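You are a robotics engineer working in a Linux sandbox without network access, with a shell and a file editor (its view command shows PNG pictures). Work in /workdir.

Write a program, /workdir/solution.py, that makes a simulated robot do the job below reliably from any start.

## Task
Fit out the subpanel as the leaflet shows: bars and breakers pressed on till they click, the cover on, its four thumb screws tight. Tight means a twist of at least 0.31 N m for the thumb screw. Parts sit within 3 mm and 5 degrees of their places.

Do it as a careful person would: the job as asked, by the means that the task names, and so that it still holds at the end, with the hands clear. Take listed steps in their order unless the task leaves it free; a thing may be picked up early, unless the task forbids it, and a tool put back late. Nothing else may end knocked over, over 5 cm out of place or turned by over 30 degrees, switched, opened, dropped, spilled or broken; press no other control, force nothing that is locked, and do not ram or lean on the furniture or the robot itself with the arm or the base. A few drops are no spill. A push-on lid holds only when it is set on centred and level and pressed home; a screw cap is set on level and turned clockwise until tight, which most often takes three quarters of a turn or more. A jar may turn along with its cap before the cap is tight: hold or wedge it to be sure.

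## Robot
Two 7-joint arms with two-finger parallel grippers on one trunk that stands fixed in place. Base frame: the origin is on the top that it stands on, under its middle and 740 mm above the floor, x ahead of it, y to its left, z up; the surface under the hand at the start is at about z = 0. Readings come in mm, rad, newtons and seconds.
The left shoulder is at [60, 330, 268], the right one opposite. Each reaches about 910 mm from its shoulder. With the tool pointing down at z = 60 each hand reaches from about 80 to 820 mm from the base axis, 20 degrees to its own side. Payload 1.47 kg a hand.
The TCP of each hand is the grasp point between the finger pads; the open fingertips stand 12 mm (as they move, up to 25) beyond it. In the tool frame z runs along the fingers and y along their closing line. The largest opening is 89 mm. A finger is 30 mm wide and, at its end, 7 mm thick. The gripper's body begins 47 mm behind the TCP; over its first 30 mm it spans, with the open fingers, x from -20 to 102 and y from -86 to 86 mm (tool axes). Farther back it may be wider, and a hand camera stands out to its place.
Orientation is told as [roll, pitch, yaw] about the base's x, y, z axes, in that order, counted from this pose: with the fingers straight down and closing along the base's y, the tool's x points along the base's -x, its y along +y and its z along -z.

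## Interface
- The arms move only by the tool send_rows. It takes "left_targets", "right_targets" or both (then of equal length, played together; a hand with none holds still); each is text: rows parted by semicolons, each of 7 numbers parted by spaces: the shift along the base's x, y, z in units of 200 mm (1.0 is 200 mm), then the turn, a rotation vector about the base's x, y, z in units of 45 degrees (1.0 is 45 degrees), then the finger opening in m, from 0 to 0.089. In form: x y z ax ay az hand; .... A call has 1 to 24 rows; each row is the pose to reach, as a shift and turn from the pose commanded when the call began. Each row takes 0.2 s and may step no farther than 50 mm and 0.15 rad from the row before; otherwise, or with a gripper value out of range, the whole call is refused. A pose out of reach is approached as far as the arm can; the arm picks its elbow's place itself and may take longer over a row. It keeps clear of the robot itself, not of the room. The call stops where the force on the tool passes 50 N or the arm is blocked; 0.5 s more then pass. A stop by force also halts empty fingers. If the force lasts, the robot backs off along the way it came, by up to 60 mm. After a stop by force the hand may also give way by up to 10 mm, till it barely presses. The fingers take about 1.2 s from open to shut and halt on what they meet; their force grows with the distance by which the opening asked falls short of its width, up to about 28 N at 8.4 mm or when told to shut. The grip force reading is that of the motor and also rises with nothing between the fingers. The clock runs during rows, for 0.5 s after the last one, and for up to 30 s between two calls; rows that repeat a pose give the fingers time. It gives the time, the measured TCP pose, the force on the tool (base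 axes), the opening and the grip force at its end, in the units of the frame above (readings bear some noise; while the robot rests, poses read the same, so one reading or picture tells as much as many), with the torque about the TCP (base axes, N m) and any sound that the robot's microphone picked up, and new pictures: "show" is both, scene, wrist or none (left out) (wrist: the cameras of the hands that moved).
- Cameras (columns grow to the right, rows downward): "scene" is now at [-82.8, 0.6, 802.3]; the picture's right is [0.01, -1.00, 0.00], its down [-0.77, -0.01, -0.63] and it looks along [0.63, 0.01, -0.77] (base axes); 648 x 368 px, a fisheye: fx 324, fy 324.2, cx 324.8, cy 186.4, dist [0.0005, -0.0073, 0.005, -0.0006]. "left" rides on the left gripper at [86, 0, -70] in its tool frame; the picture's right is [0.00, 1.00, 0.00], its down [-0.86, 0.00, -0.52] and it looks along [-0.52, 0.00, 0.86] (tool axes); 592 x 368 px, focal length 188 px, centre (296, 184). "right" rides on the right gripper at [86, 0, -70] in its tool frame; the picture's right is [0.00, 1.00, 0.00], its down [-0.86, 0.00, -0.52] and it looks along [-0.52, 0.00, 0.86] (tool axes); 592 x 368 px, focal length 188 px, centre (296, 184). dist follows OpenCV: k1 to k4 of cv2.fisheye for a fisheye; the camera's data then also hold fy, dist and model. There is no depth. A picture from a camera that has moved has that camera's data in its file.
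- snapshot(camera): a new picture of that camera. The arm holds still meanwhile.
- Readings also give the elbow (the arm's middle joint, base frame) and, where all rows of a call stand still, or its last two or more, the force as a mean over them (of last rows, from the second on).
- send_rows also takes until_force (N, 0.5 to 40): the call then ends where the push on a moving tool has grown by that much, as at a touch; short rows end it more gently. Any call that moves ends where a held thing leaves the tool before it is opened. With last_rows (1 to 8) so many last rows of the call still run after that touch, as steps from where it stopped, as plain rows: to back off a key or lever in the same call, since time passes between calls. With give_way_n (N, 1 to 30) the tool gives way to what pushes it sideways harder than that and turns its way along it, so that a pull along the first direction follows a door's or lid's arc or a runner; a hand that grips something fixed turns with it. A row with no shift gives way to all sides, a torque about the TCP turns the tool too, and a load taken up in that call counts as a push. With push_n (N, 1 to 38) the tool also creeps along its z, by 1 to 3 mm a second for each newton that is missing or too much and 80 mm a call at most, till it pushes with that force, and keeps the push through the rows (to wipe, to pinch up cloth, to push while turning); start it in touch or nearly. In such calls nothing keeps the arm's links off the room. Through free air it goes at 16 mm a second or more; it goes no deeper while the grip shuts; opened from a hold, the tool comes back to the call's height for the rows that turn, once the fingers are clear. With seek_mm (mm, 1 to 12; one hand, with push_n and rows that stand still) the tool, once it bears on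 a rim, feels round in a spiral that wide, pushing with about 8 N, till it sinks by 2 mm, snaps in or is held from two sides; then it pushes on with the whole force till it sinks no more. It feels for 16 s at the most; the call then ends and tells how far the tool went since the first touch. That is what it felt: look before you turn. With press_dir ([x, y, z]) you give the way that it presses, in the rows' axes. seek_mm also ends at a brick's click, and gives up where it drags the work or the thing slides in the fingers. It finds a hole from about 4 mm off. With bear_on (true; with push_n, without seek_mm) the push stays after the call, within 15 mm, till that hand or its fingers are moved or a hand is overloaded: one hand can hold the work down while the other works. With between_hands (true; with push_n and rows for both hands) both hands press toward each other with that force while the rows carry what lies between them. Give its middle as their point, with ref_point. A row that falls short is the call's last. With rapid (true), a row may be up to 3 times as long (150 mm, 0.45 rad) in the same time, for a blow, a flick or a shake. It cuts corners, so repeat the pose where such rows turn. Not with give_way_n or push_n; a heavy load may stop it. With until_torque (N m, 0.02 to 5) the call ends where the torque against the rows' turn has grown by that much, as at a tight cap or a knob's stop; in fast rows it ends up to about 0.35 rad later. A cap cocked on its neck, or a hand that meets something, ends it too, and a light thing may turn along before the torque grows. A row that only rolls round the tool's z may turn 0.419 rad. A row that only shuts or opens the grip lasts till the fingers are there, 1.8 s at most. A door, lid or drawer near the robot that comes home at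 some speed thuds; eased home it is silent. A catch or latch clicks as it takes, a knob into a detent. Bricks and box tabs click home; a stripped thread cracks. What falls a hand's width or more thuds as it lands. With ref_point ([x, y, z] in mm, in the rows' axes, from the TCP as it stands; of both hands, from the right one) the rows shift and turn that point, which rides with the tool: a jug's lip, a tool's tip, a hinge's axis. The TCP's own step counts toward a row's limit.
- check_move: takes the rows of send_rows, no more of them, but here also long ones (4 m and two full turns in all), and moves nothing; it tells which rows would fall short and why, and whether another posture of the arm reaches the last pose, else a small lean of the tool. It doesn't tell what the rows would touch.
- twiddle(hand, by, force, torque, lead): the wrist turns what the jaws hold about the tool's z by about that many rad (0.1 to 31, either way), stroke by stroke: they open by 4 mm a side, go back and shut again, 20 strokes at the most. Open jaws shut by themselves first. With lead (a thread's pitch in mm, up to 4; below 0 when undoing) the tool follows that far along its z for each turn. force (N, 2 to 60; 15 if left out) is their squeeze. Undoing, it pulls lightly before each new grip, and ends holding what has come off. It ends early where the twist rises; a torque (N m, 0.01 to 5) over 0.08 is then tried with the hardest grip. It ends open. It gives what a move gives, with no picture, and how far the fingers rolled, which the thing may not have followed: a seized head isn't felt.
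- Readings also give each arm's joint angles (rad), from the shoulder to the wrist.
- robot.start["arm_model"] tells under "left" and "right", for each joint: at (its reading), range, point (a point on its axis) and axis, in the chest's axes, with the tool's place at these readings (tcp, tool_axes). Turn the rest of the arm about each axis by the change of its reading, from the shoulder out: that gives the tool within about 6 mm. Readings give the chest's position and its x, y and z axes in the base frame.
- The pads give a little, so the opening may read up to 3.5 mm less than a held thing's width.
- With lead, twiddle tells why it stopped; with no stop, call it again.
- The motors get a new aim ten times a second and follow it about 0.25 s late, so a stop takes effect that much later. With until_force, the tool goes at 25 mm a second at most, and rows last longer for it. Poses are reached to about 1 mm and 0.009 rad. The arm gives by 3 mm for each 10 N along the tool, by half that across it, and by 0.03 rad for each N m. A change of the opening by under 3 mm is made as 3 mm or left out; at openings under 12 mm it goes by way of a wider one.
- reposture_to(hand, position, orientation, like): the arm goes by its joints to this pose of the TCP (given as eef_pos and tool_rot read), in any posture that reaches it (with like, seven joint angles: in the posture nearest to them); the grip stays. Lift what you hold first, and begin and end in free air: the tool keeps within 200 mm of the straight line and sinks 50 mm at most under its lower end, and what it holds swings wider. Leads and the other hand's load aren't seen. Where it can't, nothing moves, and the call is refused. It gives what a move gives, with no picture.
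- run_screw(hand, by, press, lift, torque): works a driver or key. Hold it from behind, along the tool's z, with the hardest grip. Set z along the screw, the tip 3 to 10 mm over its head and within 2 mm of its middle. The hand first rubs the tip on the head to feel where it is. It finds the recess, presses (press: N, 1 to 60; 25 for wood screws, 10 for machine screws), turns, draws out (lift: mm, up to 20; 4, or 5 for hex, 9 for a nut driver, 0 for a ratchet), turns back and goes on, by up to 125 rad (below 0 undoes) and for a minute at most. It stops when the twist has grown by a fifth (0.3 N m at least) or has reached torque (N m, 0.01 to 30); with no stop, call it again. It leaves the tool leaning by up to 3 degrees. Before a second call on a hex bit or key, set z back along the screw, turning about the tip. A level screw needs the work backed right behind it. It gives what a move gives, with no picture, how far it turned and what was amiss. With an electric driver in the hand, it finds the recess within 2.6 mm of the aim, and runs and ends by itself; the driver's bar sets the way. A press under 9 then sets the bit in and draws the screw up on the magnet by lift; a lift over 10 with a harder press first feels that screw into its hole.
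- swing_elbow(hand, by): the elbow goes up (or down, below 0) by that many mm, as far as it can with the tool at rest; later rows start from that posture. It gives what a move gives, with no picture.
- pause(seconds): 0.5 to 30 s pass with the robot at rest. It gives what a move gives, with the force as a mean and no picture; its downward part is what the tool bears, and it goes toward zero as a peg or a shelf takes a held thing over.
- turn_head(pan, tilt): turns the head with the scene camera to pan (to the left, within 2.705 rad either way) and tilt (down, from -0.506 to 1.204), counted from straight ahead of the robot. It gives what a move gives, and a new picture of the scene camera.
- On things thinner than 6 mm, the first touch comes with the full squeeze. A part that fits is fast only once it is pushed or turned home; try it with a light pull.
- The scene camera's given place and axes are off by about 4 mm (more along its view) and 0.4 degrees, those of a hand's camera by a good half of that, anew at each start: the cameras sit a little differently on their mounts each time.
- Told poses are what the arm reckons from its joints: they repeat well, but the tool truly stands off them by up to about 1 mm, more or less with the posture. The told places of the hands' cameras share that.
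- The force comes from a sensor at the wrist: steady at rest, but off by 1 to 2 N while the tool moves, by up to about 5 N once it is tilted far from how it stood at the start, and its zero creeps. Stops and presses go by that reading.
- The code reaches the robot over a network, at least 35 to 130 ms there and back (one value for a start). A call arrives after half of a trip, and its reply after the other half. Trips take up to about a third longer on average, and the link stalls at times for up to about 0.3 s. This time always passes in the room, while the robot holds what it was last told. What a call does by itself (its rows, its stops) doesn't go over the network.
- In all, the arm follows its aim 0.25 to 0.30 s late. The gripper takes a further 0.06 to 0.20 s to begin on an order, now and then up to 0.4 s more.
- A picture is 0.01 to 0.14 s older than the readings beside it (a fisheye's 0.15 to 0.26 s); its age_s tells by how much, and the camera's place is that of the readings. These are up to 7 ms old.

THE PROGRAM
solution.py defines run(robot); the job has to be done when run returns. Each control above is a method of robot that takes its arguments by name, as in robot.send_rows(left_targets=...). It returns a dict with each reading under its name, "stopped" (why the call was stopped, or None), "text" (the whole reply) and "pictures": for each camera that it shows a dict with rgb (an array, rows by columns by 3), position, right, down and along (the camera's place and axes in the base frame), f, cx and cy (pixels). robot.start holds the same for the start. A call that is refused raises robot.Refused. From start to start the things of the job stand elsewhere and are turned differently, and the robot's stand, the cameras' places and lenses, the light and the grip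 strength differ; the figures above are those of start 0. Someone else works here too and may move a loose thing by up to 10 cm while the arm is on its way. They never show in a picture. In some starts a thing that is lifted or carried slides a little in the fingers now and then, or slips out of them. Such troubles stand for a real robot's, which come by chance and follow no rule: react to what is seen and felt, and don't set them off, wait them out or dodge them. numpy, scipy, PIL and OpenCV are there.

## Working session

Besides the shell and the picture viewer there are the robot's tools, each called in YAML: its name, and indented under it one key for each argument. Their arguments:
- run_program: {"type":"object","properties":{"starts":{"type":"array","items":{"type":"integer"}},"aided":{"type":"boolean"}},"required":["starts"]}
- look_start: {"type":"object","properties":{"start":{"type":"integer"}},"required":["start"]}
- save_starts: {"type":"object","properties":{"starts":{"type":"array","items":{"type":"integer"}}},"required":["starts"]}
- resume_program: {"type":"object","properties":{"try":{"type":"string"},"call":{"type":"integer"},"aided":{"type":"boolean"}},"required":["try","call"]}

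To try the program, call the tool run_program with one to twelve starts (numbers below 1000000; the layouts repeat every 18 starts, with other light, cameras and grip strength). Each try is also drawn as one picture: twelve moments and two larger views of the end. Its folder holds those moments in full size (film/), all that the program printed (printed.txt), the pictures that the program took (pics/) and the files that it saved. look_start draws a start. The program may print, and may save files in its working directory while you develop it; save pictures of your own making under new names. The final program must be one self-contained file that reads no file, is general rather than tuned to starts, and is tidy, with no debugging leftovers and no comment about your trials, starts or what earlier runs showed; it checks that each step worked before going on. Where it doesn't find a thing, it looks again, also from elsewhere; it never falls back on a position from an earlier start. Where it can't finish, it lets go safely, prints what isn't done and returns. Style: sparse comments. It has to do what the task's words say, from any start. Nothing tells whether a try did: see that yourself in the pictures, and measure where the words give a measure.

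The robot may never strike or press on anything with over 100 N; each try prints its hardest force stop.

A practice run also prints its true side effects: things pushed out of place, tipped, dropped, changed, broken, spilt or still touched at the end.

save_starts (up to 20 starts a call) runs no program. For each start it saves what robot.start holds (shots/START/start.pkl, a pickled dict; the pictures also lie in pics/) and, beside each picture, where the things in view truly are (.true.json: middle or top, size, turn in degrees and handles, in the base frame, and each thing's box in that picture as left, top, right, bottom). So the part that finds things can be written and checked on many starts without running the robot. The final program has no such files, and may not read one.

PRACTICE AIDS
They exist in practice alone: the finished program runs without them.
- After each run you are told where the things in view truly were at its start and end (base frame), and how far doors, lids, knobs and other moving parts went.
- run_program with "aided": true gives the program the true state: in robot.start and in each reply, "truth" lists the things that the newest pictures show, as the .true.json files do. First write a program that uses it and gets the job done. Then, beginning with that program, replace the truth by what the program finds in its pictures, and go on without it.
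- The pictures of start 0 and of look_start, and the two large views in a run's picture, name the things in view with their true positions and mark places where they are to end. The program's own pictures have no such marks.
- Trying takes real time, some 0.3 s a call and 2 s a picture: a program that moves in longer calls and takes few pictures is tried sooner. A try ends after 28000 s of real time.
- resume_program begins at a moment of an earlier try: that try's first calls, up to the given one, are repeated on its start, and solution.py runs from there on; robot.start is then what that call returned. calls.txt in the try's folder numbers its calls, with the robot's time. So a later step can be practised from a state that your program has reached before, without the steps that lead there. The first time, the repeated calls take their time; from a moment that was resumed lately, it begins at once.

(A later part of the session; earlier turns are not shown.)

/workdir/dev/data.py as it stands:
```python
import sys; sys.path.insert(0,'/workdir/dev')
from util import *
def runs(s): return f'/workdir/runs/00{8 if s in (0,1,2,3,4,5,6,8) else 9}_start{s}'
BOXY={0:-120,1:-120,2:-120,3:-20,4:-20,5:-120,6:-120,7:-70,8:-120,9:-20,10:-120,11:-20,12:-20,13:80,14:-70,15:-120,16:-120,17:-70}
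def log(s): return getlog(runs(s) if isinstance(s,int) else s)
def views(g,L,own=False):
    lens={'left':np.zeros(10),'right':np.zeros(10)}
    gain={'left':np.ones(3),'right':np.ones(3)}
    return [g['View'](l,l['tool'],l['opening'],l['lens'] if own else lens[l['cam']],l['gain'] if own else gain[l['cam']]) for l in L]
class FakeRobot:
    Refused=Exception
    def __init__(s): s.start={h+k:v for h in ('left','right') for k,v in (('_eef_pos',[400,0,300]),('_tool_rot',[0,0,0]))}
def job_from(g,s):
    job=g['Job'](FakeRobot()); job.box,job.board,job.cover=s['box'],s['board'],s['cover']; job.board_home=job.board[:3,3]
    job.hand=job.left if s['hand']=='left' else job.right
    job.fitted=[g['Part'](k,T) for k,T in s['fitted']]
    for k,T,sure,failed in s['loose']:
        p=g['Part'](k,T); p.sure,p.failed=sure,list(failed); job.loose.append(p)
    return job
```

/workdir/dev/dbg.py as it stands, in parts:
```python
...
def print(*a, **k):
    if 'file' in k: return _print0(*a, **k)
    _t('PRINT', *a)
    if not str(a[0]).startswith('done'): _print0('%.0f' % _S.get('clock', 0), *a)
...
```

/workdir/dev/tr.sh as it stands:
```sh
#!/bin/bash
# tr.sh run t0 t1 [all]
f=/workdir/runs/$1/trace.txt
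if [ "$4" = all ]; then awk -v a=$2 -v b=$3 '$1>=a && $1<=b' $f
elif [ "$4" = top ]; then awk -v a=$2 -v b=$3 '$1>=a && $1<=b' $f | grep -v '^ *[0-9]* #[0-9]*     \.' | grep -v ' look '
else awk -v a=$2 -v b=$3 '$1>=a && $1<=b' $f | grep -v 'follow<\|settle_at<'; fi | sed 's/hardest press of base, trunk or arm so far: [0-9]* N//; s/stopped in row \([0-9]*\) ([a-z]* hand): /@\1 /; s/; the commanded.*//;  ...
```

run_program:
  starts: [100,101,102,103,104,105,106,107,108,109]
  aided: true

```text
start 100: the program ran to its end; ended at 3147 s after 1279 calls; force stops 1, the hardest at 50 N; side effects: none; picture: runs/028_start100/film.png
truly, at the start (base frame, mm): dead front cover middle [546.0, -510.0, 34.0], turned 103.0 degrees; double breaker middle [403.0, 293.0, 51.0], turned 90.0 degrees; plug-on breaker middle [518.0, 97.0, 51.0], turned 90.0 degrees; plug-on breaker middle [518.0, 313.0, 51.0], turned 90.0 degrees; plug-on breaker middle [403.0, 97.0, 51.0], turned 90.0 degrees; plug-on breaker middle [518.0, 151.0, 51.0], turned 90.0 degrees; plug-on breaker middle [403.0, 160.0, 51.0], turned 90.0 degrees; plug-on breaker middle [518.0, 259.0, 51.0], turned 90.0 degrees; plug-on breaker middle [518.0, 205.0, 51.0], turned 90.0 degrees; plug-on breaker middle [403.0, 223.0, 51.0], turned 90.0 degrees; neutral bar middle [655.0, 269.0, 24.0], turned 90.0 degrees; ground bar middle [688.0, 118.0, 6.0], turned -92.0 degrees; thumb screw middle [601.0, 374.0, 14.0], turned -165.0 degrees; thumb screw middle [603.0, 175.0, 21.0], turned 90.0 degrees; thumb screw middle [603.0, 235.0, 21.0], turned 90.0 degrees; thumb screw middle [603.0, 295.0, 21.0], turned 90.0 degrees
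truly, at the end (base frame, mm): dead front cover middle [504.0, -118.0, 83.0], turned 91.0 degrees; double breaker middle [392.0, 294.0, 51.0], turned 90.0 degrees; plug-on breaker middle [440.0, -170.0, 28.0], turned 179.0 degrees; plug-on breaker middle [507.0, 314.0, 51.0], turned 90.0 degrees; plug-on breaker middle [394.0, 98.0, 51.0], turned 90.0 degrees; plug-on breaker middle [503.0, 63.0, 47.0], turned 90.0 degrees; plug-on breaker middle [522.0, -118.0, 34.0], turned 180.0 degrees; plug-on breaker middle [508.0, 260.0, 51.0], turned 90.0 degrees; plug-on breaker middle [508.0, 206.0, 51.0], turned 90.0 degrees; plug-on breaker middle [393.0, 224.0, 51.0], turned 90.0 degrees; neutral bar middle [425.0, -75.0, 36.0], turned -90.0 degrees; thumb screw middle [601.0, 374.0, 14.0], turned -165.0 degrees; thumb screw middle [593.0, 177.0, 21.0], turned 90.0 degrees; thumb screw middle [593.0, 237.0, 21.0], turned 90.0 degrees; thumb screw middle [592.0, 297.0, 21.0], turned 90.0 degrees; cover rest middle [506.0, -447.0, 10.0], turned 101.0 degrees
FAILED copper it could not be fitted
FAILED white it could not be fitted
FAILED white the box is not where it was
FAILED green the box is not where it was
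FAILED red the box is not where it was
FAILED red the box is not where it was
FAILED red the box is not where it was
FAILED blue the box is not where it was
FAILED blue the box is not where it was
FAILED blue the box is not where it was
end 3147.3 calls 1278 pics 390 cpu 1514

start 101: the program ran to its end; ended at 3206 s after 1222 calls; force stops 0; side effects: ground bar on the floor; picture: runs/028_start101/film.png
truly, at the start (base frame, mm): dead front cover middle [424.0, -394.0, 38.0], turned -171.0 degrees; double breaker middle [403.0, 393.0, 51.0], turned 90.0 degrees; plug-on breaker middle [518.0, 197.0, 51.0], turned 90.0 degrees; plug-on breaker middle [518.0, 413.0, 51.0], turned 90.0 degrees; plug-on breaker middle [403.0, 197.0, 51.0], turned 90.0 degrees; plug-on breaker middle [518.0, 251.0, 51.0], turned 90.0 degrees; plug-on breaker middle [403.0, 260.0, 51.0], turned 90.0 degrees; plug-on breaker middle [518.0, 359.0, 51.0], turned 90.0 degrees; plug-on breaker middle [518.0, 305.0, 51.0], turned 90.0 degrees; plug-on breaker middle [403.0, 323.0, 51.0], turned 90.0 degrees; neutral bar middle [655.0, 369.0, 24.0], turned 90.0 degrees; ground bar middle [655.0, 241.0, 24.0], turned 90.0 degrees; thumb screw middle [617.0, 143.0, 14.0], turned 165.0 degrees; thumb screw middle [587.0, 446.0, 9.0], turned 108.0 degrees; thumb screw middle [603.0, 396.0, 21.0], turned -20.0 degrees; thumb screw middle [690.0, 418.0, 14.0], turned -5.0 degrees
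truly, at the end (base frame, mm): dead front cover middle [504.0, -100.0, 90.0], turned -116.0 degrees; double breaker middle [547.0, -17.0, 64.0], turned 132.0 degrees; plug-on breaker middle [471.0, 546.0, 33.0], turned 90.0 degrees; plug-on breaker middle [499.0, -58.0, 47.0], turned 90.0 degrees; plug-on breaker middle [403.0, 197.0, 51.0], turned 93.0 degrees; plug-on breaker middle [435.0, 90.0, 39.0], turned 93.0 degrees; plug-on breaker middle [499.0, 18.0, 47.0], turned 90.0 degrees; plug-on breaker middle [518.0, 359.0, 51.0], turned 90.0 degrees; plug-on breaker middle [518.0, 305.0, 51.0], turned 90.0 degrees; plug-on breaker middle [403.0, 323.0, 51.0], turned 90.0 degrees; neutral bar middle [539.0, 124.0, 10.0], turned -11.0 degrees; thumb screw middle [619.0, 142.0, 14.0], turned 165.0 degrees; thumb screw middle [587.0, 446.0, 9.0], turned 108.0 degrees; thumb screw middle [603.0, 396.0, 21.0], turned -20.0 degrees; thumb screw middle [690.0, 418.0, 14.0], turned -5.0 degrees; cover rest middle [446.0, -356.0, 10.0], turned 84.0 degrees
FAILED silver it could not be fitted
FAILED copper it could not be fitted
FAILED green the box is not where it was
FAILED red the box is not where it was
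FAILED red it could not be fitted
FAILED red the box is not where it was
FAILED blue it could not be fitted
FAILED blue the box is not where it was
FAILED blue the box is not where it was
end 3205.8 calls 1208 pics 440 cpu 1712

start 102: the program did not end by itself; ended at 3276 s after 1575 calls; force stops 1, the hardest at 50 N; side effects: sub panel was pushed out of place; picture: runs/028_start102/film.png
truly, at the start (base frame, mm): dead front cover middle [518.0, -424.0, 37.0], turned -61.0 degrees; double breaker middle [394.0, 384.0, 51.0], turned 90.0 degrees; plug-on breaker middle [509.0, 188.0, 51.0], turned 90.0 degrees; plug-on breaker middle [509.0, 404.0, 51.0], turned 90.0 degrees; plug-on breaker middle [394.0, 188.0, 51.0], turned 90.0 degrees; plug-on breaker middle [509.0, 242.0, 51.0], turned 90.0 degrees; plug-on breaker middle [394.0, 251.0, 51.0], turned 90.0 degrees; plug-on breaker middle [509.0, 350.0, 51.0], turned 90.0 degrees; plug-on breaker middle [509.0, 296.0, 51.0], turned 90.0 degrees; plug-on breaker middle [394.0, 314.0, 51.0], turned 90.0 degrees; neutral bar middle [658.0, 388.0, 24.0], turned 86.0 degrees; ground bar middle [650.0, 161.0, 22.0], turned 81.0 degrees; thumb screw middle [594.0, 206.0, 21.0], turned 90.0 degrees; thumb screw middle [594.0, 266.0, 21.0], turned 90.0 degrees; thumb screw middle [594.0, 326.0, 21.0], turned 90.0 degrees; thumb screw middle [567.0, 502.0, 12.0], turned 138.0 degrees
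truly, at the end (base frame, mm): dead front cover middle [540.0, 70.0, 74.0], turned -63.0 degrees; double breaker middle [586.0, -19.0, 47.0], turned 117.0 degrees; plug-on breaker middle [568.0, 15.0, 47.0], turned 117.0 degrees; plug-on breaker middle [557.0, 37.0, 47.0], turned 117.0 degrees; plug-on breaker middle [546.0, 60.0, 47.0], turned 117.0 degrees; plug-on breaker middle [534.0, 83.0, 47.0], turned 117.0 degrees; plug-on breaker middle [523.0, 105.0, 47.0], turned 117.0 degrees; plug-on breaker middle [489.0, 173.0, 47.0], turned 117.0 degrees; plug-on breaker middle [500.0, 151.0, 47.0], turned 117.0 degrees; plug-on breaker middle [511.0, 128.0, 47.0], turned 117.0 degrees; thumb screw middle [680.0, -24.0, 65.0], turned 66.0 degrees; thumb screw middle [566.0, 435.0, 21.0], turned 102.0 degrees; breaker board middle [484.0, 387.0, 9.0], turned 102.0 degrees; cover rest middle [493.0, -346.0, 10.0], turned 105.0 degrees
FAILED screw the box is not where it was

start 103: the program ran to its end; ended at 4387 s after 2204 calls; force stops 0; side effects: none; picture: runs/028_start103/film.png
truly, at the start (base frame, mm): dead front cover middle [534.0, -291.0, 38.0], turned 42.0 degrees; double breaker middle [375.0, 486.0, 51.0], turned 100.0 degrees; plug-on breaker middle [523.0, 313.0, 51.0], turned 100.0 degrees; plug-on breaker middle [485.0, 526.0, 51.0], turned 100.0 degrees; plug-on breaker middle [410.0, 293.0, 51.0], turned 100.0 degrees; plug-on breaker middle [513.0, 366.0, 51.0], turned 100.0 degrees; plug-on breaker middle [399.0, 355.0, 51.0], turned 100.0 degrees; plug-on breaker middle [494.0, 472.0, 51.0], turned 100.0 degrees; plug-on breaker middle [504.0, 419.0, 51.0], turned 100.0 degrees; plug-on breaker middle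 [388.0, 417.0, 51.0], turned 100.0 degrees; neutral bar middle [622.0, 491.0, 24.0], turned -97.0 degrees; ground bar middle [665.0, 319.0, 24.0], turned 99.0 degrees; thumb screw middle [603.0, 346.0, 21.0], turned 100.0 degrees; thumb screw middle [593.0, 405.0, 21.0], turned 100.0 degrees; thumb screw middle [582.0, 464.0, 21.0], turned 100.0 degrees; thumb screw middle [572.0, 523.0, 21.0], turned 100.0 degrees
truly, at the end (base frame, mm): dead front cover middle [498.0, 81.0, 74.0], turned 90.0 degrees; double breaker middle [498.0, -22.0, 47.0], turned 90.0 degrees; plug-on breaker middle [498.0, 67.0, 47.0], turned 90.0 degrees; plug-on breaker middle [498.0, 42.0, 47.0], turned 90.0 degrees; plug-on breaker middle [498.0, 16.0, 47.0], turned 90.0 degrees; plug-on breaker middle [498.0, 93.0, 47.0], turned 90.0 degrees; plug-on breaker middle [498.0, 118.0, 47.0], turned 90.0 degrees; plug-on breaker middle [498.0, 194.0, 47.0], turned 90.0 degrees; plug-on breaker middle [498.0, 169.0, 47.0], turned 90.0 degrees; plug-on breaker middle [498.0, 143.0, 47.0], turned 90.0 degrees; thumb screw middle [581.0, -68.0, 62.0], turned 98.0 degrees; thumb screw middle [431.0, -101.0, 14.0], turned 137.0 degrees; thumb screw middle [392.0, 592.0, 12.0], turned -156.0 degrees; breaker board middle [493.0, 422.0, 9.0], turned 101.0 degrees; cover rest middle [522.0, -234.0, 10.0], turned 95.0 degrees
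FAILED copper it could not be fitted
FAILED screw it could not be fitted
FAILED screw it could not be fitted
FAILED screw it could not be fitted
end 4386.7 calls 2204 pics 447 cpu 631

start 104: the program ran to its end; ended at 1686 s after 706 calls; force stops 0; side effects: none; picture: runs/028_start104/film.png
truly, at the start (base frame, mm): dead front cover middle [429.0, -469.0, 38.0], turned 17.0 degrees; double breaker middle [403.0, 343.0, 51.0], turned 90.0 degrees; plug-on breaker middle [518.0, 147.0, 51.0], turned 90.0 degrees; plug-on breaker middle [518.0, 363.0, 51.0], turned 90.0 degrees; plug-on breaker middle [403.0, 147.0, 51.0], turned 90.0 degrees; plug-on breaker middle [518.0, 201.0, 51.0], turned 90.0 degrees; plug-on breaker middle [403.0, 210.0, 51.0], turned 90.0 degrees; plug-on breaker middle [518.0, 309.0, 51.0], turned 90.0 degrees; plug-on breaker middle [518.0, 255.0, 51.0], turned 90.0 degrees; plug-on breaker middle [403.0, 273.0, 51.0], turned 90.0 degrees; neutral bar middle [709.0, 373.0, 6.0], turned -95.0 degrees; ground bar middle [642.0, 265.0, 24.0], turned -82.0 degrees; thumb screw middle [603.0, 165.0, 21.0], turned 90.0 degrees; thumb screw middle [603.0, 225.0, 21.0], turned 90.0 degrees; thumb screw middle [603.0, 285.0, 21.0], turned 90.0 degrees; thumb screw middle [599.0, 396.0, 14.0], turned -161.0 degrees
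truly, at the end (base frame, mm): dead front cover middle [498.0, -69.0, 74.0], turned 90.0 degrees; double breaker middle [498.0, -171.0, 47.0], turned 90.0 degrees; plug-on breaker middle [497.0, -133.0, 47.0], turned 90.0 degrees; plug-on breaker middle [497.0, -108.0, 47.0], turned 90.0 degrees; plug-on breaker middle [497.0, -82.0, 47.0], turned 90.0 degrees; plug-on breaker middle [497.0, -57.0, 47.0], turned 90.0 degrees; plug-on breaker middle [497.0, -31.0, 47.0], turned 90.0 degrees; plug-on breaker middle [497.0, 45.0, 47.0], turned 90.0 degrees; plug-on breaker middle [497.0, 19.0, 47.0], turned 90.0 degrees; plug-on breaker middle [497.0, -6.0, 47.0], turned 90.0 degrees; thumb screw middle [581.0, -217.0, 62.0], turned -76.0 degrees; thumb screw middle [415.0, -218.0, 62.0], turned -92.0 degrees; thumb screw middle [580.0, 79.0, 62.0], turned -80.0 degrees; thumb screw middle [414.0, 78.0, 62.0], turned 23.0 degrees; cover rest middle [455.0, -402.0, 10.0], turned 90.0 degrees; breaker board middle [496.0, 255.0, 9.0], turned 90.0 degrees
end 1686.3 calls 706 pics 111 cpu 97

start 105: the program ran to its end; ended at 2497 s after 1244 calls; force stops 0; side effects: panel way0 was dropped, not set down; neutral bar was dropped, not set down; panel way2 was dropped, not set down; ground bar was dropped, not set down; picture: runs/028_start105/film.png
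truly, at the start (base frame, mm): dead front cover middle [472.0, -466.0, 38.0], turned -174.0 degrees; double breaker middle [390.0, 285.0, 51.0], turned 89.0 degrees; plug-on breaker middle [500.0, 87.0, 51.0], turned 89.0 degrees; plug-on breaker middle [505.0, 303.0, 51.0], turned 89.0 degrees; plug-on breaker middle [385.0, 89.0, 51.0], turned 89.0 degrees; plug-on breaker middle [502.0, 141.0, 51.0], turned 89.0 degrees; plug-on breaker middle [387.0, 152.0, 51.0], turned 89.0 degrees; plug-on breaker middle [504.0, 249.0, 51.0], turned 89.0 degrees; plug-on breaker middle [503.0, 195.0, 51.0], turned 89.0 degrees; plug-on breaker middle [388.0, 215.0, 51.0], turned 89.0 degrees; neutral bar middle [650.0, 330.0, 21.0], turned -91.0 degrees; ground bar middle [654.0, 78.0, 24.0], turned 52.0 degrees; thumb screw middle [592.0, 375.0, 12.0], turned -2.0 degrees; thumb screw middle [452.0, 345.0, 14.0], turned 0.0 degrees; thumb screw middle [588.0, 223.0, 21.0], turned 89.0 degrees; thumb screw middle [590.0, 283.0, 21.0], turned 89.0 degrees
truly, at the end (base frame, mm): dead front cover middle [502.0, -122.0, 91.0], turned -90.0 degrees; double breaker middle [558.0, -35.0, 48.0], turned 90.0 degrees; plug-on breaker middle [498.0, -183.0, 47.0], turned 90.0 degrees; plug-on breaker middle [498.0, -158.0, 47.0], turned 90.0 degrees; plug-on breaker middle [498.0, -133.0, 47.0], turned 90.0 degrees; plug-on breaker middle [503.0, 142.0, 51.0], turned 89.0 degrees; plug-on breaker middle [498.0, -82.0, 47.0], turned 90.0 degrees; plug-on breaker middle [504.0, 249.0, 51.0], turned 89.0 degrees; plug-on breaker middle [505.0, 196.0, 51.0], turned 90.0 degrees; plug-on breaker middle [388.0, 215.0, 51.0], turned 89.0 degrees; neutral bar middle [426.0, -75.0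, 36.0], turned -90.0 degrees; ground bar middle [572.0, -165.0, 36.0], turned 90.0 degrees; thumb screw middle [592.0, 375.0, 12.0], turned -2.0 degrees; thumb screw middle [452.0, 345.0, 14.0], turned 0.0 degrees; thumb screw middle [588.0, 223.0, 21.0], turned 89.0 degrees; thumb screw middle [590.0, 283.0, 21.0], turned 89.0 degrees
FAILED green it could not be fitted
FAILED red the box is not where it was
FAILED blue the box is not where it was
FAILED blue the box is not where it was
FAILED blue the box is not where it was
end 2496.8 calls 1244 pics 322 cpu 835

start 106: the program ran to its end; ended at 6226 s after 1939 calls; force stops 0; side effects: none; picture: runs/028_start106/film.png
truly, at the start (base frame, mm): dead front cover middle [501.0, -557.0, 37.0], turned -108.0 degrees; double breaker middle [424.0, 292.0, 51.0], turned 87.0 degrees; plug-on breaker middle [529.0, 91.0, 51.0], turned 87.0 degrees; plug-on breaker middle [540.0, 306.0, 51.0], turned 87.0 degrees; plug-on breaker middle [414.0, 96.0, 51.0], turned 87.0 degrees; plug-on breaker middle [532.0, 144.0, 51.0], turned 87.0 degrees; plug-on breaker middle [418.0, 159.0, 51.0], turned 87.0 degrees; plug-on breaker middle [537.0, 252.0, 51.0], turned 87.0 degrees; plug-on breaker middle [535.0, 198.0, 51.0], turned 87.0 degrees; plug-on breaker middle [421.0, 222.0, 51.0], turned 87.0 degrees; neutral bar middle [704.0, 185.0, 6.0], turned 93.0 degrees; ground bar middle [652.0, 60.0, 23.0], turned -95.0 degrees; thumb screw middle [615.0, 104.0, 21.0], turned 87.0 degrees; thumb screw middle [618.0, 164.0, 21.0], turned 87.0 degrees; thumb screw middle [621.0, 224.0, 21.0], turned 87.0 degrees; thumb screw middle [624.0, 372.0, 12.0], turned -15.0 degrees
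truly, at the end (base frame, mm): dead front cover middle [496.0, -119.0, 74.0], turned -90.0 degrees; double breaker middle [497.0, -221.0, 47.0], turned 90.0 degrees; plug-on breaker middle [496.0, -183.0, 47.0], turned 90.0 degrees; plug-on breaker middle [496.0, -82.0, 47.0], turned 90.0 degrees; plug-on breaker middle [496.0, -132.0, 47.0], turned 90.0 degrees; plug-on breaker middle [496.0, -107.0, 47.0], turned 90.0 degrees; plug-on breaker middle [496.0, -158.0, 47.0], turned 90.0 degrees; plug-on breaker middle [496.0, -5.0, 47.0], turned 90.0 degrees; plug-on breaker middle [496.0, -31.0, 47.0], turned 90.0 degrees; plug-on breaker middle [496.0, -56.0, 47.0], turned 90.0 degrees; thumb screw middle [580.0, -268.0, 62.0], turned -78.0 degrees; thumb screw middle [414.0, -268.0, 62.0], turned -15.0 degrees; thumb screw middle [579.0, 28.0, 62.0], turned -87.0 degrees; thumb screw middle [413.0, 28.0, 62.0], turned 75.0 degrees; cover rest middle [505.0, -458.0, 10.0], turned 106.0 degrees; breaker board middle [519.0, 199.0, 9.0], turned 89.0 degrees
end 6226.1 calls 1939 pics 626 cpu 2607

start 107: the program ran to its end; ended at 5587 s after 2371 calls; force stops 0; side effects: cover screw2 on the floor; picture: runs/028_start107/film.png
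truly, at the start (base frame, mm): dead front cover middle [396.0, -487.0, 38.0], turned 36.0 degrees; double breaker middle [402.0, 344.0, 51.0], turned 88.0 degrees; plug-on breaker middle [511.0, 145.0, 51.0], turned 88.0 degrees; plug-on breaker middle [517.0, 361.0, 51.0], turned 88.0 degrees; plug-on breaker middle [396.0, 148.0, 51.0], turned 88.0 degrees; plug-on breaker middle [513.0, 199.0, 51.0], turned 88.0 degrees; plug-on breaker middle [398.0, 211.0, 51.0], turned 88.0 degrees; plug-on breaker middle [516.0, 307.0, 51.0], turned 88.0 degrees; plug-on breaker middle [514.0, 253.0, 51.0], turned 88.0 degrees; plug-on breaker middle [400.0, 274.0, 51.0], turned 88.0 degrees; neutral bar middle [684.0, 349.0, 20.0], turned 55.0 degrees; ground bar middle [649.0, 185.0, 24.0], turned 88.0 degrees; thumb screw middle [597.0, 160.0, 21.0], turned 88.0 degrees; thumb screw middle [598.0, 220.0, 21.0], turned 88.0 degrees; thumb screw middle [600.0, 280.0, 21.0], turned 88.0 degrees; thumb screw middle [613.0, 441.0, 14.0], turned -101.0 degrees
truly, at the end (base frame, mm): dead front cover middle [498.0, -70.0, 74.0], turned 90.0 degrees; double breaker middle [498.0, -172.0, 47.0], turned 90.0 degrees; plug-on breaker middle [498.0, -134.0, 47.0], turned 90.0 degrees; plug-on breaker middle [498.0, -109.0, 47.0], turned 90.0 degrees; plug-on breaker middle [498.0, -83.0, 47.0], turned 90.0 degrees; plug-on breaker middle [498.0, -58.0, 47.0], turned 90.0 degrees; plug-on breaker middle [498.0, -32.0, 47.0], turned 90.0 degrees; plug-on breaker middle [498.0, 44.0, 47.0], turned 90.0 degrees; plug-on breaker middle [498.0, 18.0, 47.0], turned 90.0 degrees; plug-on breaker middle [498.0, -7.0, 47.0], turned 90.0 degrees; thumb screw middle [415.0, -218.0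, 62.0], turned -92.0 degrees; thumb screw middle [581.0, 78.0, 62.0], turned 51.0 degrees; cover rest middle [453.0, -403.0, 10.0], turned 83.0 degrees; breaker board middle [509.0, 253.0, 9.0], turned 88.0 degrees
FAILED screw it was not found
end 5586.5 calls 2363 pics 796 cpu 687

start 108: the program ran to its end; ended at 2680 s after 1119 calls; force stops 0; side effects: none; picture: runs/028_start108/film.png
truly, at the start (base frame, mm): dead front cover middle [501.0, -486.0, 38.0], turned -6.0 degrees; double breaker middle [401.0, 296.0, 51.0], turned 90.0 degrees; plug-on breaker middle [517.0, 101.0, 51.0], turned 90.0 degrees; plug-on breaker middle [516.0, 317.0, 51.0], turned 90.0 degrees; plug-on breaker middle [402.0, 100.0, 51.0], turned 90.0 degrees; plug-on breaker middle [516.0, 155.0, 51.0], turned 90.0 degrees; plug-on breaker middle [401.0, 163.0, 51.0], turned 90.0 degrees; plug-on breaker middle [516.0, 263.0, 51.0], turned 90.0 degrees; plug-on breaker middle [516.0, 209.0, 51.0], turned 90.0 degrees; plug-on breaker middle [401.0, 226.0, 51.0], turned 90.0 degrees; neutral bar middle [678.0, 320.0, 23.0], turned 43.0 degrees; ground bar middle [653.0, 145.0, 24.0], turned 90.0 degrees; thumb screw middle [602.0, 119.0, 21.0], turned 90.0 degrees; thumb screw middle [668.0, 63.0, 14.0], turned -50.0 degrees; thumb screw middle [601.0, 239.0, 21.0], turned 90.0 degrees; thumb screw middle [687.0, 238.0, 9.0], turned 52.0 degrees
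truly, at the end (base frame, mm): dead front cover middle [500.0, -121.0, 74.0], turned -90.0 degrees; double breaker middle [499.0, -222.0, 47.0], turned 90.0 degrees; plug-on breaker middle [499.0, -184.0, 47.0], turned 90.0 degrees; plug-on breaker middle [549.0, -46.0, 31.0], turned 0.0 degrees; plug-on breaker middle [499.0, -133.0, 47.0], turned 90.0 degrees; plug-on breaker middle [518.0, 106.0, 51.0], turned 90.0 degrees; plug-on breaker middle [499.0, -82.0, 47.0], turned 90.0 degrees; plug-on breaker middle [516.0, 263.0, 51.0], turned 90.0 degrees; plug-on breaker middle [518.0, 210.0, 51.0], turned 91.0 degrees; plug-on breaker middle [401.0, 226.0, 51.0], turned 90.0 degrees; neutral bar middle [427.0, -75.0, 36.0], turned -90.0 degrees; ground bar middle [573.0, -165.0, 36.0], turned 90.0 degrees; thumb screw middle [602.0, 119.0, 21.0], turned 90.0 degrees; thumb screw middle [601.0, 239.0, 21.0], turned 90.0 degrees; cover rest middle [476.0, -441.0, 10.0], turned 86.0 degrees; breaker board middle [511.0, 209.0, 9.0], turned 90.0 degrees
FAILED white it could not be fitted
FAILED red the box is not where it was
FAILED blue the box is not where it was
FAILED blue the box is not where it was
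FAILED blue the box is not where it was
end 2680.4 calls 1119 pics 260 cpu 1015

start 109: the program ran to its end; ended at 4461 s after 2161 calls; force stops 0; side effects: ground bar on the floor; picture: runs/028_start109/film.png
truly, at the start (base frame, mm): dead front cover middle [412.0, -548.0, 37.0], turned -66.0 degrees; double breaker middle [404.0, 284.0, 51.0], turned 93.0 degrees; plug-on breaker middle [529.0, 94.0, 51.0], turned 93.0 degrees; plug-on breaker middle [518.0, 309.0, 51.0], turned 93.0 degrees; plug-on breaker middle [414.0, 88.0, 51.0], turned 93.0 degrees; plug-on breaker middle [526.0, 148.0, 51.0], turned 93.0 degrees; plug-on breaker middle [411.0, 151.0, 51.0], turned 93.0 degrees; plug-on breaker middle [521.0, 256.0, 51.0], turned 93.0 degrees; plug-on breaker middle [523.0, 202.0, 51.0], turned 93.0 degrees; plug-on breaker middle [408.0, 214.0, 51.0], turned 93.0 degrees; neutral bar middle [650.0, 313.0, 24.0], turned -70.0 degrees; ground bar middle [673.0, 131.0, 24.0], turned 63.0 degrees; thumb screw middle [613.0, 116.0, 21.0], turned 93.0 degrees; thumb screw middle [595.0, 403.0, 14.0], turned -77.0 degrees; thumb screw middle [607.0, 236.0, 21.0], turned 93.0 degrees; thumb screw middle [604.0, 296.0, 21.0], turned 93.0 degrees
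truly, at the end (base frame, mm): dead front cover middle [495.0, -123.0, 91.0], turned -91.0 degrees; double breaker middle [498.0, -222.0, 47.0], turned 90.0 degrees; plug-on breaker middle [566.0, -166.0, 36.0], turned 24.0 degrees; plug-on breaker middle [498.0, -158.0, 47.0], turned 90.0 degrees; plug-on breaker middle [498.0, -184.0, 47.0], turned 90.0 degrees; plug-on breaker middle [527.0, 151.0, 51.0], turned 90.0 degrees; plug-on breaker middle [498.0, -82.0, 48.0], turned 89.0 degrees; plug-on breaker middle [521.0, 256.0, 51.0], turned 93.0 degrees; plug-on breaker middle [527.0, 202.0, 51.0], turned 93.0 degrees; plug-on breaker middle [408.0, 214.0, 51.0], turned 93.0 degrees; neutral bar middle [426.0, -75.0, 36.0], turned 90.0 degrees; thumb screw middle [613.0, 116.0, 21.0], turned 93.0 degrees; thumb screw middle [595.0, 403.0, 14.0], turned -77.0 degrees; thumb screw middle [607.0, 236.0, 21.0], turned 93.0 degrees; thumb screw middle [604.0, 296.0, 21.0], turned 93.0 degrees; cover rest middle [419.0, -452.0, 10.0], turned 85.0 degrees
FAILED copper it was not found
FAILED red the box is not where it was
FAILED red the box is not where it was
FAILED blue the box is not where it was
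FAILED blue the box is not where it was
FAILED blue the box is not where it was
end 4460.5 calls 2142 pics 706 cpu 1340
```

```bash
cd /workdir && cat > dev/sum.py <<'EOF'
import sys,glob,re,pickle,collections
import numpy as np
NAME=dict(screw='thumb',copper='ground',silver='neutral',green='double')
for run in sorted(glob.glob('runs/%s*'%sys.argv[1])):
    T=open(run+'/trace.txt').read().splitlines()
    try: L=pickle.load(open(run+'/log.pkl','rb'))
    except Exception: L=[]
    idx=[i for i,l in enumerate(T) if ' INSTALL ' in l]+[len(T)-1]
    print(run[5:]); dead=0
    for a,b in zip(idx,idx[1:]):
        seg=T[a:b]; t0,t1=int(T[a].split()[0]),int(T[b].split()[0]); kind=T[a].split()[3]
        drops=[l for l in seg if ' DROP ' in l or 'slipped out' in l]; tr=[re.sub(r'.*PRINT \w+: |; trying again|\[.*\]','',l)[:22] for l in seg if 'PRINT' in l and 'done' not in l and 'harness' not in l]
        fail=any('FAILED' in l for l in seg)
        if not (drops or tr or fail): continue
        if fail and dead: continue
        dead|=fail and kind not in('screw','copper','silver')
        where=''
        if drops:
            d=drops[0]; td=int(d.split()[0]); where=' '.join(d.split()[4:5])+'@%d'%td
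            before={(tuple(x['centre'])) for l in L if l['clock']<td for x in l['truth'] or []}
            for l in L:
                if td<l['clock']<t1:
                    new=[x for x in l['truth'] or [] if x['name'].startswith(NAME.get(kind,'plug')) and all(np.abs(np.subtract(x['centre'],c)).max()>2 for c in before)]
                    if new: where+=' -> '+' '.join('%s t%d'%([int(v) for v in x['centre']],x['tilt']) for x in new[:2]); break
        n=lambda w: sum(w in l for l in seg)
        print('  ','FAIL' if fail else 'ok  ',kind,'%d+%d'%(t0,t1-t0),where,'i%d s%d h%d p%d'%(n('INSPECT'),n('SURVEY'),n('HUNT'),n('PUSH')),*['%s x%d;'%kv for kv in collections.Counter(tr).items()])
EOF
python3 dev/sum.py 028
```

```text
028_start100
   FAIL copper 111+561 travel@190 -> [696, -27, 6] t90 i16 s1 h0 p11 reposture_to was refus x1; it did not click x1; there is no room to gr x7;
   FAIL white 672+974 travel@697 -> [521, -118, 34] t90 i15 s0 h0 p15 there is no room to gr x15;
   ok   cover 2454+693  i0 s0 h0 p0 it does not go round t x8; it could not be put on x1;
028_start101
   FAIL silver 48+202 travel@89 i16 s0 h0 p15 there is no room to gr x15;
   FAIL copper 250+958 travel@319 -> [872, 220, -734] t90 i11 s23 h0 p0 it is not where it was x1; reposture_to was refus x14;
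   FAIL green 1315+261 travel@1338 -> [554, -14, 68] t64 i12 s0 h0 p12 there is no room to gr x12;
   ok   cover 2912+294  i0 s0 h0 p0 the right hand does no x8; it could not be put on x1;
028_start102
   ok   white 236+150 travel@260 i2 s1 h0 p0
   ok   red 505+83 rise@527 i1 s0 h0 p0
   ok   blue 642+96 rise@665 i1 s0 h0 p0
   ok   blue 738+226 travel@766 i2 s0 h0 p0
   FAIL screw 1094+1216 rise@1131 i40 s2 h2 p0 it does not go into it x2; it slipped out of the  x1; the left hand met some x1; the box does not show  x1;
   ok   screw 2310+966 rise@2342 i37 s2 h2 p0 it sticks where it is x3; the fingers met someth x4;
028_start103
   ok   silver 50+85 rise@84 -> [426, 125, 67] t0 i2 s0 h0 p0
   FAIL copper 135+446 travel@212 -> [588, 80, 10] t0 i16 s1 h0 p14 it is not where it was x1; there is no room to gr x14;
   ok   white 581+72 rise@600 -> [498, 118, 115] t0 i1 s0 h0 p0
   ok   white 653+92 travel@679 -> [517, 315, 51] t0 [674, 116, 33] t0 i1 s0 h0 p0
   ok   red 796+283 travel@832 -> [478, 208, 35] t103 i5 s1 h1 p0
   ok   blue 1220+96 travel@1245 -> [466, 301, 51] t0 i1 s1 h0 p0
   FAIL screw 1588+882 travel@2279 -> [431, -101, 14] t180 i21 s2 h2 p6 it does not go into it x3; it is not where it was x2; the fingers met someth x3; there is no room to gr x6;
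   FAIL screw 2470+940 rise@3030 -> [593, 406, 32] t180 i16 s1 h0 p0 it does not go into it x14;
   FAIL screw 3410+977 rise@3442 -> [390, 595, 12] t90 i16 s0 h0 p0 it does not go into it x15;
028_start104
   ok   silver 52+277  i6 s1 h0 p4 there is no room to gr x1;
   ok   red 542+74 rise@564 -> [498, -133, 115] t0 i1 s0 h0 p0
   ok   blue 833+75 rise@854 -> [510, 309, 51] t0 i1 s0 h0 p0
028_start105
   ok   silver 51+162 travel@91 -> [632, 164, 24] t90 i3 s1 h0 p0
   ok   copper 213+125 travel@246 -> [663, 15, 6] t0 i3 s0 h0 p0 it slipped out of the  x1;
   ok   white 388+96 travel@416 -> [578, 73, 51] t0 i1 s1 h0 p0
   FAIL green 484+688 travel@513 -> [555, -35, 50] t26 i15 s0 h0 p15 there is no room to gr x15;
   ok   cover 1668+829  i0 s0 h0 p0 it does not go round t x8; it could not be put on x1;
028_start106
   ok   silver 51+445 rise@389 -> [476, 434, 6] t90 i9 s1 h0 p4 there is no room to gr x1; it does not go into it x1;
   ok   white 553+1149 travel@580 -> [400, 96, 51] t0 [442, 4, 44] t172 i24 s1 h1 p0
   ok   white 1702+3224 travel@4706 -> [509, 324, 30] t90 i72 s5 h4 p0 it is not where it was x1;
   ok   blue 5132+84 it@5149 -> [505, 145, 51] t0 i1 s1 h0 p0 it slipped out of the  x1;
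   ok   screw 5956+270 travel@6032 -> [506, 133, 27] t56 i3 s1 h0 p0
028_start107
   ok   silver 55+135 it@88 -> [659, 338, 24] t90 i3 s1 h0 p0 it slipped out of the  x1;
   ok   copper 190+85 it@217 -> [572, -115, 69] t0 i2 s0 h0 p0 it slipped out of the  x1;
   ok   white 327+149 travel@354 -> [688, 196, 39] t87 [506, 253, 51] t0 i2 s1 h0 p0
   ok   red 579+251 travel@607 -> [431, 45, 50] t66 i3 s1 h1 p0
   ok   red 830+79 rise@854 -> [499, 19, 115] t0 i1 s0 h0 p0
   ok   blue 1020+146 it@1045 -> [513, 350, 30] t90 i3 s1 h0 p0 it slipped out of the  x1;
   ok   screw 1230+249  i2 s0 h0 p0 it sticks where it is x1;
   ok   screw 1647+1814 travel@2614 -> [555, -17, -728] t90 i34 s2 h2 p1 the fingers met someth x1; it does not turn down  x3; there is no room to gr x1;
   FAIL screw 3461+2125  i91 s5 h5 p1
028_start108
   FAIL white 232+1027 travel@261 -> [549, -46, 44] t105 i15 s0 h0 p15 there is no room to gr x15;
   ok   red 1364+220 travel@1387 -> [442, 93, 30] t90 i3 s1 h0 p0
   ok   cover 2217+463 it@2249 -> [548, -46, 31] t83 i0 s0 h0 p0 it slipped out of the  x1; it does not go round t x1; it could not be put on x1;
028_start109
   FAIL copper 103+1900 travel@134 -> [1307, 96, -734] t90 i71 s6 h4 p1 reposture_to was refus x2; it is not where it was x1;
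   ok   white 2003+704 travel@2040 -> [494, 60, 49] t13 i15 s1 h0 p13 there is no room to gr x13;
   ok   green 2756+164 travel@2784 -> [440, 120, 43] t90 i2 s1 h0 p0
   ok   red 2920+692 travel@2946 -> [552, -176, 39] t129 i11 s1 h1 p0 it does not go into it x7;
   FAIL red 3612+52  i0 s0 h0 p0 the box does not show  x1;
   ok   cover 3884+576  i0 s0 h0 p0 the right hand does no x1; it does not go round t x7; it could not be put on x1;
```

```bash
cd /workdir; dev/tr.sh 028_start102 1094 1420 top | cut -c1-170 | head -70
```

```text
1094 #548 fit locate_cover d [-0.2 0 -0.1] turn [0 0.2 0 ] m 0.78
1094 #548 COVER [497.8 -19.1 56.7] tilt 0 yaw 0.0
1094 #548 PRINT done: cover
1094 #548 INSTALL screw [ 83 -148 51]
1105 #554 found screw 2 [('0.82', '[592.7 206.6 6.7] tilt 0 yaw 0.7')] cpu 0
1105 #554 INSPECT screw [592.3 206.6 20.8] -> [592.7 206.6 6.7] tilt 0 yaw 0.7 cpu 0
1105 #554 PLAN screw [592.7 206.6 6.7] tilt 0 yaw 0.7 -> [ 413.9 -167.3 51 ] tilt 0 yaw -75.1 left cost 11 w 25 op 37 rel 35 g [0 0 39.8] leans 0 0 cpu 1.1
1115 #558 fit pick d [-0.3 -1.1 0 ] turn [0 0 0] m 0.85
1131 #566 DROP screw rise [592.6 205.8 140.6]
1131 #566 PRINT screw: harness drop; trying again
1131 #566 LET GO
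1138 #571 found screw 2 [('0.79', '[590.4 202.1 18 ] tilt 55 yaw 40.6')] cpu 0
1138 #571 INSPECT screw [592.5 205.8 31.8] -> [590.4 202.1 18 ] tilt 55 yaw 40.6 cpu 0
1138 #571 PLAN screw [590.4 202.1 18 ] tilt 55 yaw 40.6 -> [ 579.9 -167.6 51 ] tilt 0 yaw -60.1 left cost 34 w 25 op 37 rel 35 g [-11.1 0.7 40.8] leans 25 30 cpu 0.7
1144 #575 fit pick d [-0.5 -1.2 0 ] turn [0 0 0] m 0.50
1162 #584 in_hand d [0 0 0] turn [0 0 0] m 0.53
1162 #584 fit track_box d [ 0.9 -0.8 0 ] turn [ 0 0 -0.4] m 0.76
1191 #591 in_hand d [0.2 0 0.1] turn [0 0 0] m 0.62
1191 #591 fit track_box d [1.9 0.9 0 ] turn [ 0 0 -0.4] m 0.82
1192 #593 in_hand d [ 0.2 0 0.2] turn [ 0 0 0] m 0.52
1192 #593 fit track_box d [ 0.6 -1.4 0 ] turn [ 0 0 -0.2] m 0.66
1245 #606 PRINT screw: it does not go into its place; trying again
1245 #606 LET GO
1253 #612 found screw 2 [('0.75', '[588.2 205 18 ] tilt 55 yaw 39.7')] cpu 0
1253 #612 INSPECT screw [599.5 207.4 26 ] -> [588.2 205 18 ] tilt 55 yaw 39.7 cpu 0
1253 #612 PLAN screw [588.2 205 18 ] tilt 55 yaw 39.7 -> [ 580.6 -170.3 51 ] tilt 0 yaw -61.1 left cost 54 w 25 op 37 rel 35 g [-10.1 0.6 39.1] leans 25 30 cpu 0.9
1262 #617 fit pick d [-1.3 -0.8 0 ] turn [0 0 0] m 0.50
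1280 #626 in_hand d [0.1 0 0.1] turn [0 0 0] m 0.51
1280 #626 fit track_box d [ 0.1 -0.2 0 ] turn [ 0 0 -0.3] m 0.65
1306 #633 in_hand d [0 0 0] turn [0 0 0] m 0.01
1306 #633 fit track_box d [-2.6 2.3 0 ] turn [0 0 1.1] m 0.62
1307 #635 in_hand d [0 0 0] turn [0 0 0] m 0.01
1307 #635 fit track_box d [-1.1 -0.5 0 ] turn [0 0 0.4] m 0.64
1347 #648 PRINT screw: it does not go into its place; trying again
1347 #648 LET GO
1355 #654 found screw 2 [('0.75', '[585.5 202.8 30.4] tilt 90 yaw 28.1')] cpu 0
1355 #654 INSPECT screw [596.5 210.7 26 ] -> [585.5 202.8 30.4] tilt 90 yaw 28.1 cpu 0
1355 #654 PLAN screw [585.5 202.8 30.4] tilt 90 yaw 28.1 -> [ 579.8 -167.1 51 ] tilt 0 yaw -0.0 left cost 121 w 25 op 37 rel 35 g [-17.2 0 33 ] leans 22 68 cpu 0.7
1363 #658 fit pick d [0.2 0.3 0 ] turn [0 0 0] m 0.74
1381 #667 in_hand d [-0.1 0 0 ] turn [0 0 0] m 0.62
1381 #667 fit track_box d [-1 -0.8 0 ] turn [ 0 0 -0.1] m 0.98
1412 #674 in_hand d [-0.1 0 -0.1] turn [0 0 0] m 0.54
1412 #674 fit track_box d [-0.6 0 0 ] turn [ 0 0 -0.1] m 0.97
1413 #676 in_hand d [0 0 0] turn [0 0 0] m 0.60
1413 #676 fit track_box d [ 0.2 0 0 ] turn [0 0 0.1] m 0.98
```

```bash
cd /workdir && dev/tr.sh 028_start102 1148 1245 | sed 's/ J \[.*//' | cut -c1-170 | head -40; dev/tr.sh 028_start102 1420 1700 top | grep -v ' fit \|in_hand\|found' | cut -c1-170 | head -30
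```

```text
1151 #577  l ease_to<pick<bring_nearer [612 216 49.2] ln [-14 21] yaw -145 F [-0.3 0.4 -1.3] op 36.4
1152 #578  l grip<pick<bring_nearer [612.2 216.1 49.4] ln [-14 21] yaw -145 F [-0.1 0.7 -0.9] op 25.7
1155 #579  l ease_to<lift<bring_nearer [612.5 215.9 63.6] ln [-14 21] yaw -145 F [-0.4 0.6 -1.4] op 25.7
1157 #580  l rise<lift<bring_nearer [611.8 216.3 138.1] ln [-14 21] yaw -145 F [-0.2 0.5 -1.5] op 25.7
1158 #581  l swing<travel<put<bring_nearer [629.5 15.3 153.7] ln [-18 3] yaw 164 F [-0.7 1 -1.2] op 25.7
1160 #582  l swing<travel<put<bring_nearer [ 574.8 -158 144.7] ln [-27 -14] yaw 117 F [-0.4 0.4 -1 ] op 25.7
1162 #583  l ease_to<travel<put<bring_nearer [ 575.8 -158.8 109.6] ln [-27 -14] yaw 117 F [-0.4 0.3 -0.9] op 25.7
1162 #584 look 94 l aim<put<bring_nearer
1162 #584 in_hand d [0 0 0] turn [0 0 0] m 0.53
1162 #584 fit track_box d [ 0.9 -0.8 0 ] turn [ 0 0 -0.4] m 0.76
1163 #585  l swing<aim<put<bring_nearer [ 574.7 -159.6 109.8] ln [-27 -13] yaw 116 F [-0.5 0.4 -0.9] op 25.7
1165 #586  l ease_to<feel_in<put<bring_nearer [ 575 -159.1 101.3] ln [-27 -13] yaw 116 F [-0.4 0.4 -0.8] op 25.7
1167 #587  l ease_to<arrived<feel_in<put [ 575.1 -159.5 97.2] ln [-27 -13] yaw 116 F [-0.7 0.4 -0.4] T [-150 -120 50] op 25.7 @8 TOUCH
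1184 #588  l seek<feel_in<put<bring_nearer [ 576.3 -156.7 97 ] ln [-28 -12] yaw 114 F [-4.8 -0.1 5.5] op 25.7 the left tool went since the first touch: [1.1, 2.7, -0.1]
1189 #589  l seek<feel_in<put<bring_nearer [ 578.2 -155.5 97 ] ln [-28 -13] yaw 115 F [0.2 0.3 0.4] T [-140 -100 30] op 25.7 the left tool went since the first touch: [1.
1191 #590  l ease_to<put<bring_nearer [ 577.8 -155.2 109.7] ln [-27 -13] yaw 115 F [-0.5 0.5 -0.9] op 25.7
1191 #591 look 95 l aim<put<bring_nearer
1191 #591 in_hand d [0.2 0 0.1] turn [0 0 0] m 0.62
1191 #591 fit track_box d [1.9 0.9 0 ] turn [ 0 0 -0.4] m 0.82
1192 #592  l swing<aim<put<bring_nearer [ 576.2 -158.6 110 ] ln [-27 -13] yaw 115 F [-0.6 0.6 -0.8] op 25.7
1192 #593 look 96 l aim<put<bring_nearer
1192 #593 in_hand d [ 0.2 0 0.2] turn [ 0 0 0] m 0.52
1192 #593 fit track_box d [ 0.6 -1.4 0 ] turn [ 0 0 -0.2] m 0.66
1193 #594  l swing<aim<put<bring_nearer [ 576.2 -160.8 109.5] ln [-27 -13] yaw 115 F [-0.4 0.5 -0.8] op 25.7
1194 #595  l ease_to<feel_in<put<bring_nearer [ 576.3 -160.4 101.7] ln [-27 -13] yaw 115 F [-0.6 0.4 -0.6] op 25.7
1197 #596  l ease_to<arrived<feel_in<put [ 576.2 -160.9 96.9] ln [-27 -13] yaw 115 F [-0.5 0.2 -0.1] T [-110 -100 50] op 25.7 @10 TOUCH
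1214 #597  l seek<feel_in<put<bring_nearer [ 580.2 -160.3 96.8] ln [-27 -12] yaw 114 F [-2.8 2.2 4 ] op 25.7 the left tool went since the first touch: [3.8, 0.9, -0.1]
1231 #598  l seek<feel_in<put<bring_nearer [ 584.2 -159.4 96.8] ln [-27 -13] yaw 115 F [-3.2 2.7 4.9] op 25.7 the left tool went since the first touch: [3.8, 0.6, -0.2]
1233 #599  l ease_to<put<bring_nearer [ 584.8 -159.1 107.2] ln [-27 -13] yaw 116 F [-0.3 0.6 -0.8] op 25.7
1234 #600  l rise<travel<bring_nearer [ 585 -159.2 144 ] ln [-27 -13] yaw 116 F [-0.3 0.4 -0.9] op 25.7
1236 #601  l swing<travel<bring_nearer [635 19.8 154.2] ln [-18 3] yaw 163 F [-0.1 0.6 -1.1] op 25.7
1237 #602  l swing<travel<bring_nearer [612 215.8 137.8] ln [-15 21] yaw -145 F [-0.3 0.6 -1.4] op 25.2
1241 #603  l ease_to<travel<bring_nearer [611.9 216.3 69.2] ln [-15 21] yaw -146 F [-0.2 0.4 -1.3] op 25.2
1242 #604  l ease_to<feel_in<bring_nearer [611.9 216.4 57.1] ln [-15 21] yaw -146 F [-0.1 0.4 -1.3] op 25.2
1244 #605  l ease_to<arrived<feel_in<bring_nearer [612.1 216.4 53.6] ln [-14 21] yaw -146 F [-0.3 0.9 -0.8] T [-120 60 60] op 25.2 @8 TOUCH
1245 #606  l grip<release<bring_nearer [612 216.4 53.5] ln [-14 21] yaw -146 F [-0.2 0.4 -1.3] op 36.7
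1245 #606 PRINT screw: it does not go into its place; trying again
1245 #606 LET GO
1447 #684 PRINT screw: it slipped out of the fingers; trying again
1447 #684 LET GO
1468 #694 INSPECT screw [652.7 -17.1 14.3] -> None cpu 4
1481 #702 SURVEY cpu 3 board [483.3 387.2 0 ] tilt 0 yaw 11.5
1481 #702 screw [566.4 435 6.7] tilt 0 yaw 0.3
1481 #702 screw [608.8 632.2 2.1] tilt 56 yaw -89.6
1481 #702 screw [578.4 376.1 6.7] tilt 0 yaw -1.0
1481 #702 HUNT screw
1509 #713 INSPECT screw [665 -44.9 22 ] -> None cpu 4
1542 #727 INSPECT screw [593 57.1 22 ] -> None cpu 4
1563 #737 INSPECT screw [606.1 -96.4 22 ] -> None cpu 3
1585 #749 INSPECT screw [594.1 3.6 22 ] -> None cpu 8
1615 #760 INSPECT screw [580.1 146.3 22 ] -> None cpu 3
1636 #769 INSPECT screw [320.1 184.3 22 ] -> None cpu 4
1658 #779 INSPECT screw [440.4 5.6 22 ] -> None cpu 3
1678 #788 INSPECT screw [580.4 193.6 22 ] -> None cpu 3
1698 #798 INSPECT screw [418.5 228.8 22 ] -> None cpu 5
```

```bash
cd /workdir && dev/tr.sh 028_start102 1381 1450 | sed 's/<bring_nearer//' | cut -c1-190 | grep -v ' fit \|in_hand\|look' | tail -14; ls runs/028_start102 runs/028_start102/pics | head -20; cat dev/v3.py
```

```text
1412 #673  l ease_to<put [ 560 -163.8 87.1] ln [ -2 -68] yaw 178 F [-1.3 -0.1 0.8] T [-30 -20 -10] op 24.5 @3 TOUCH
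1413 #675  l swing<aim<put [ 560.3 -168.2 103.2] ln [ 0 -68] yaw 180 F [0.1 0.1 0.2] op 24.5 J [ 72 46 -21 93 -88 41 134]
1414 #677  l swing<aim<put [ 561.1 -168.3 103.2] ln [ 0 -67] yaw 180 F [ 0.1 0.1 -0.5] op 24.5 J [ 72 46 -21 93 -88 40 134]
1415 #678  l ease_to<feel_in<put [ 561.4 -168.4 95.3] ln [ 0 -68] yaw 180 F [0.3 0.4 1.7] op 24.5 J [ 72 47 -21 93 -89 40 135]
1417 #679  l ease_to<arrived<feel_in<put [ 561.3 -168.4 95.4] ln [ 0 -68] yaw 180 F [0.5 0.2 1.1] T [-20 -50 -20] op 24.5 @3 TOUCH
1426 #680  l seek<feel_in<put [ 560.4 -164.2 87.5] ln [ 0 -67] yaw 180 F [ 0 -0.8 1.5] T [-50 -20 -10] op 24.5 the left tool went since the first touch: [-0.9, 4.2, -7.9] @2 it 
1443 #681  l seek<feel_in<put [ 560.3 -163.1 86.9] ln [ -4 -68] yaw 177 F [ 5.2 -4.1 -0.8] op 24.5 the left tool went since the first touch: [-0.2, 1.1, -0.3] J [ 72 46 -21 95 -
1444 #682  l ease_to<put [ 560.3 -163.1 86.9] ln [ -4 -68] yaw 176 F [ 2.4 -1.4 0.1] T [-10 0 -60] op 24.5 @4 TOUCH
1445 #683  l rise<travel [ 551.1 -154.8 114.1] ln [ -3 -66] yaw 177 F [ -3 4.7 -29 ] op 24.8 J [ 71 40 -20 99 -92 38 133]
1447 #684  l swing<travel [641.4 -25.2 173.6] ln [ 26 -51] yaw -165 F [ 2.7 2.7 -0.1] T [-120 80 -40] op 0.0 heard: thud stopped (left hand): the held thing left the tool
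1447 #684 PRINT screw: it slipped out of the fingers; trying again
1447 #684 LET GO
1449 #685  l swing<travel<view_from<close_views [645 26.6 157 ] ln [ 24 -21] yaw -151 F [ 0.4 0.7 -0.5] op 0.0 J [ 52 41 -21 78 -21 61 75]
1450 #686  l swing<travel<view_from<close_views [635.8 -7 130 ] ln [0 0] yaw -150 F [-0.2 0.8 -0.9] op 0.0 J [ 43 47 -21 67 16 69 53]
runs/028_start102:
calls.txt
film
film.png
pics
printed.txt
solution.py
trace.txt

runs/028_start102/pics:
000_left.json
000_left.png
000_right.json
000_right.png
000_scene.json
000_scene.png
008_left.json
008_left.png
012_right.json
012_right.png
import sys; sys.path.insert(0,'/workdir/dev')
from data import *
ims=[]
for run,ks in eval(sys.argv[1]):
    L=getlog('runs/'+run)
    for k in ks: ims.append(L[k]['rgb'][:305,:,::-1])
sheet(ims,int(sys.argv[2]) if len(sys.argv)>2 else 3)
```

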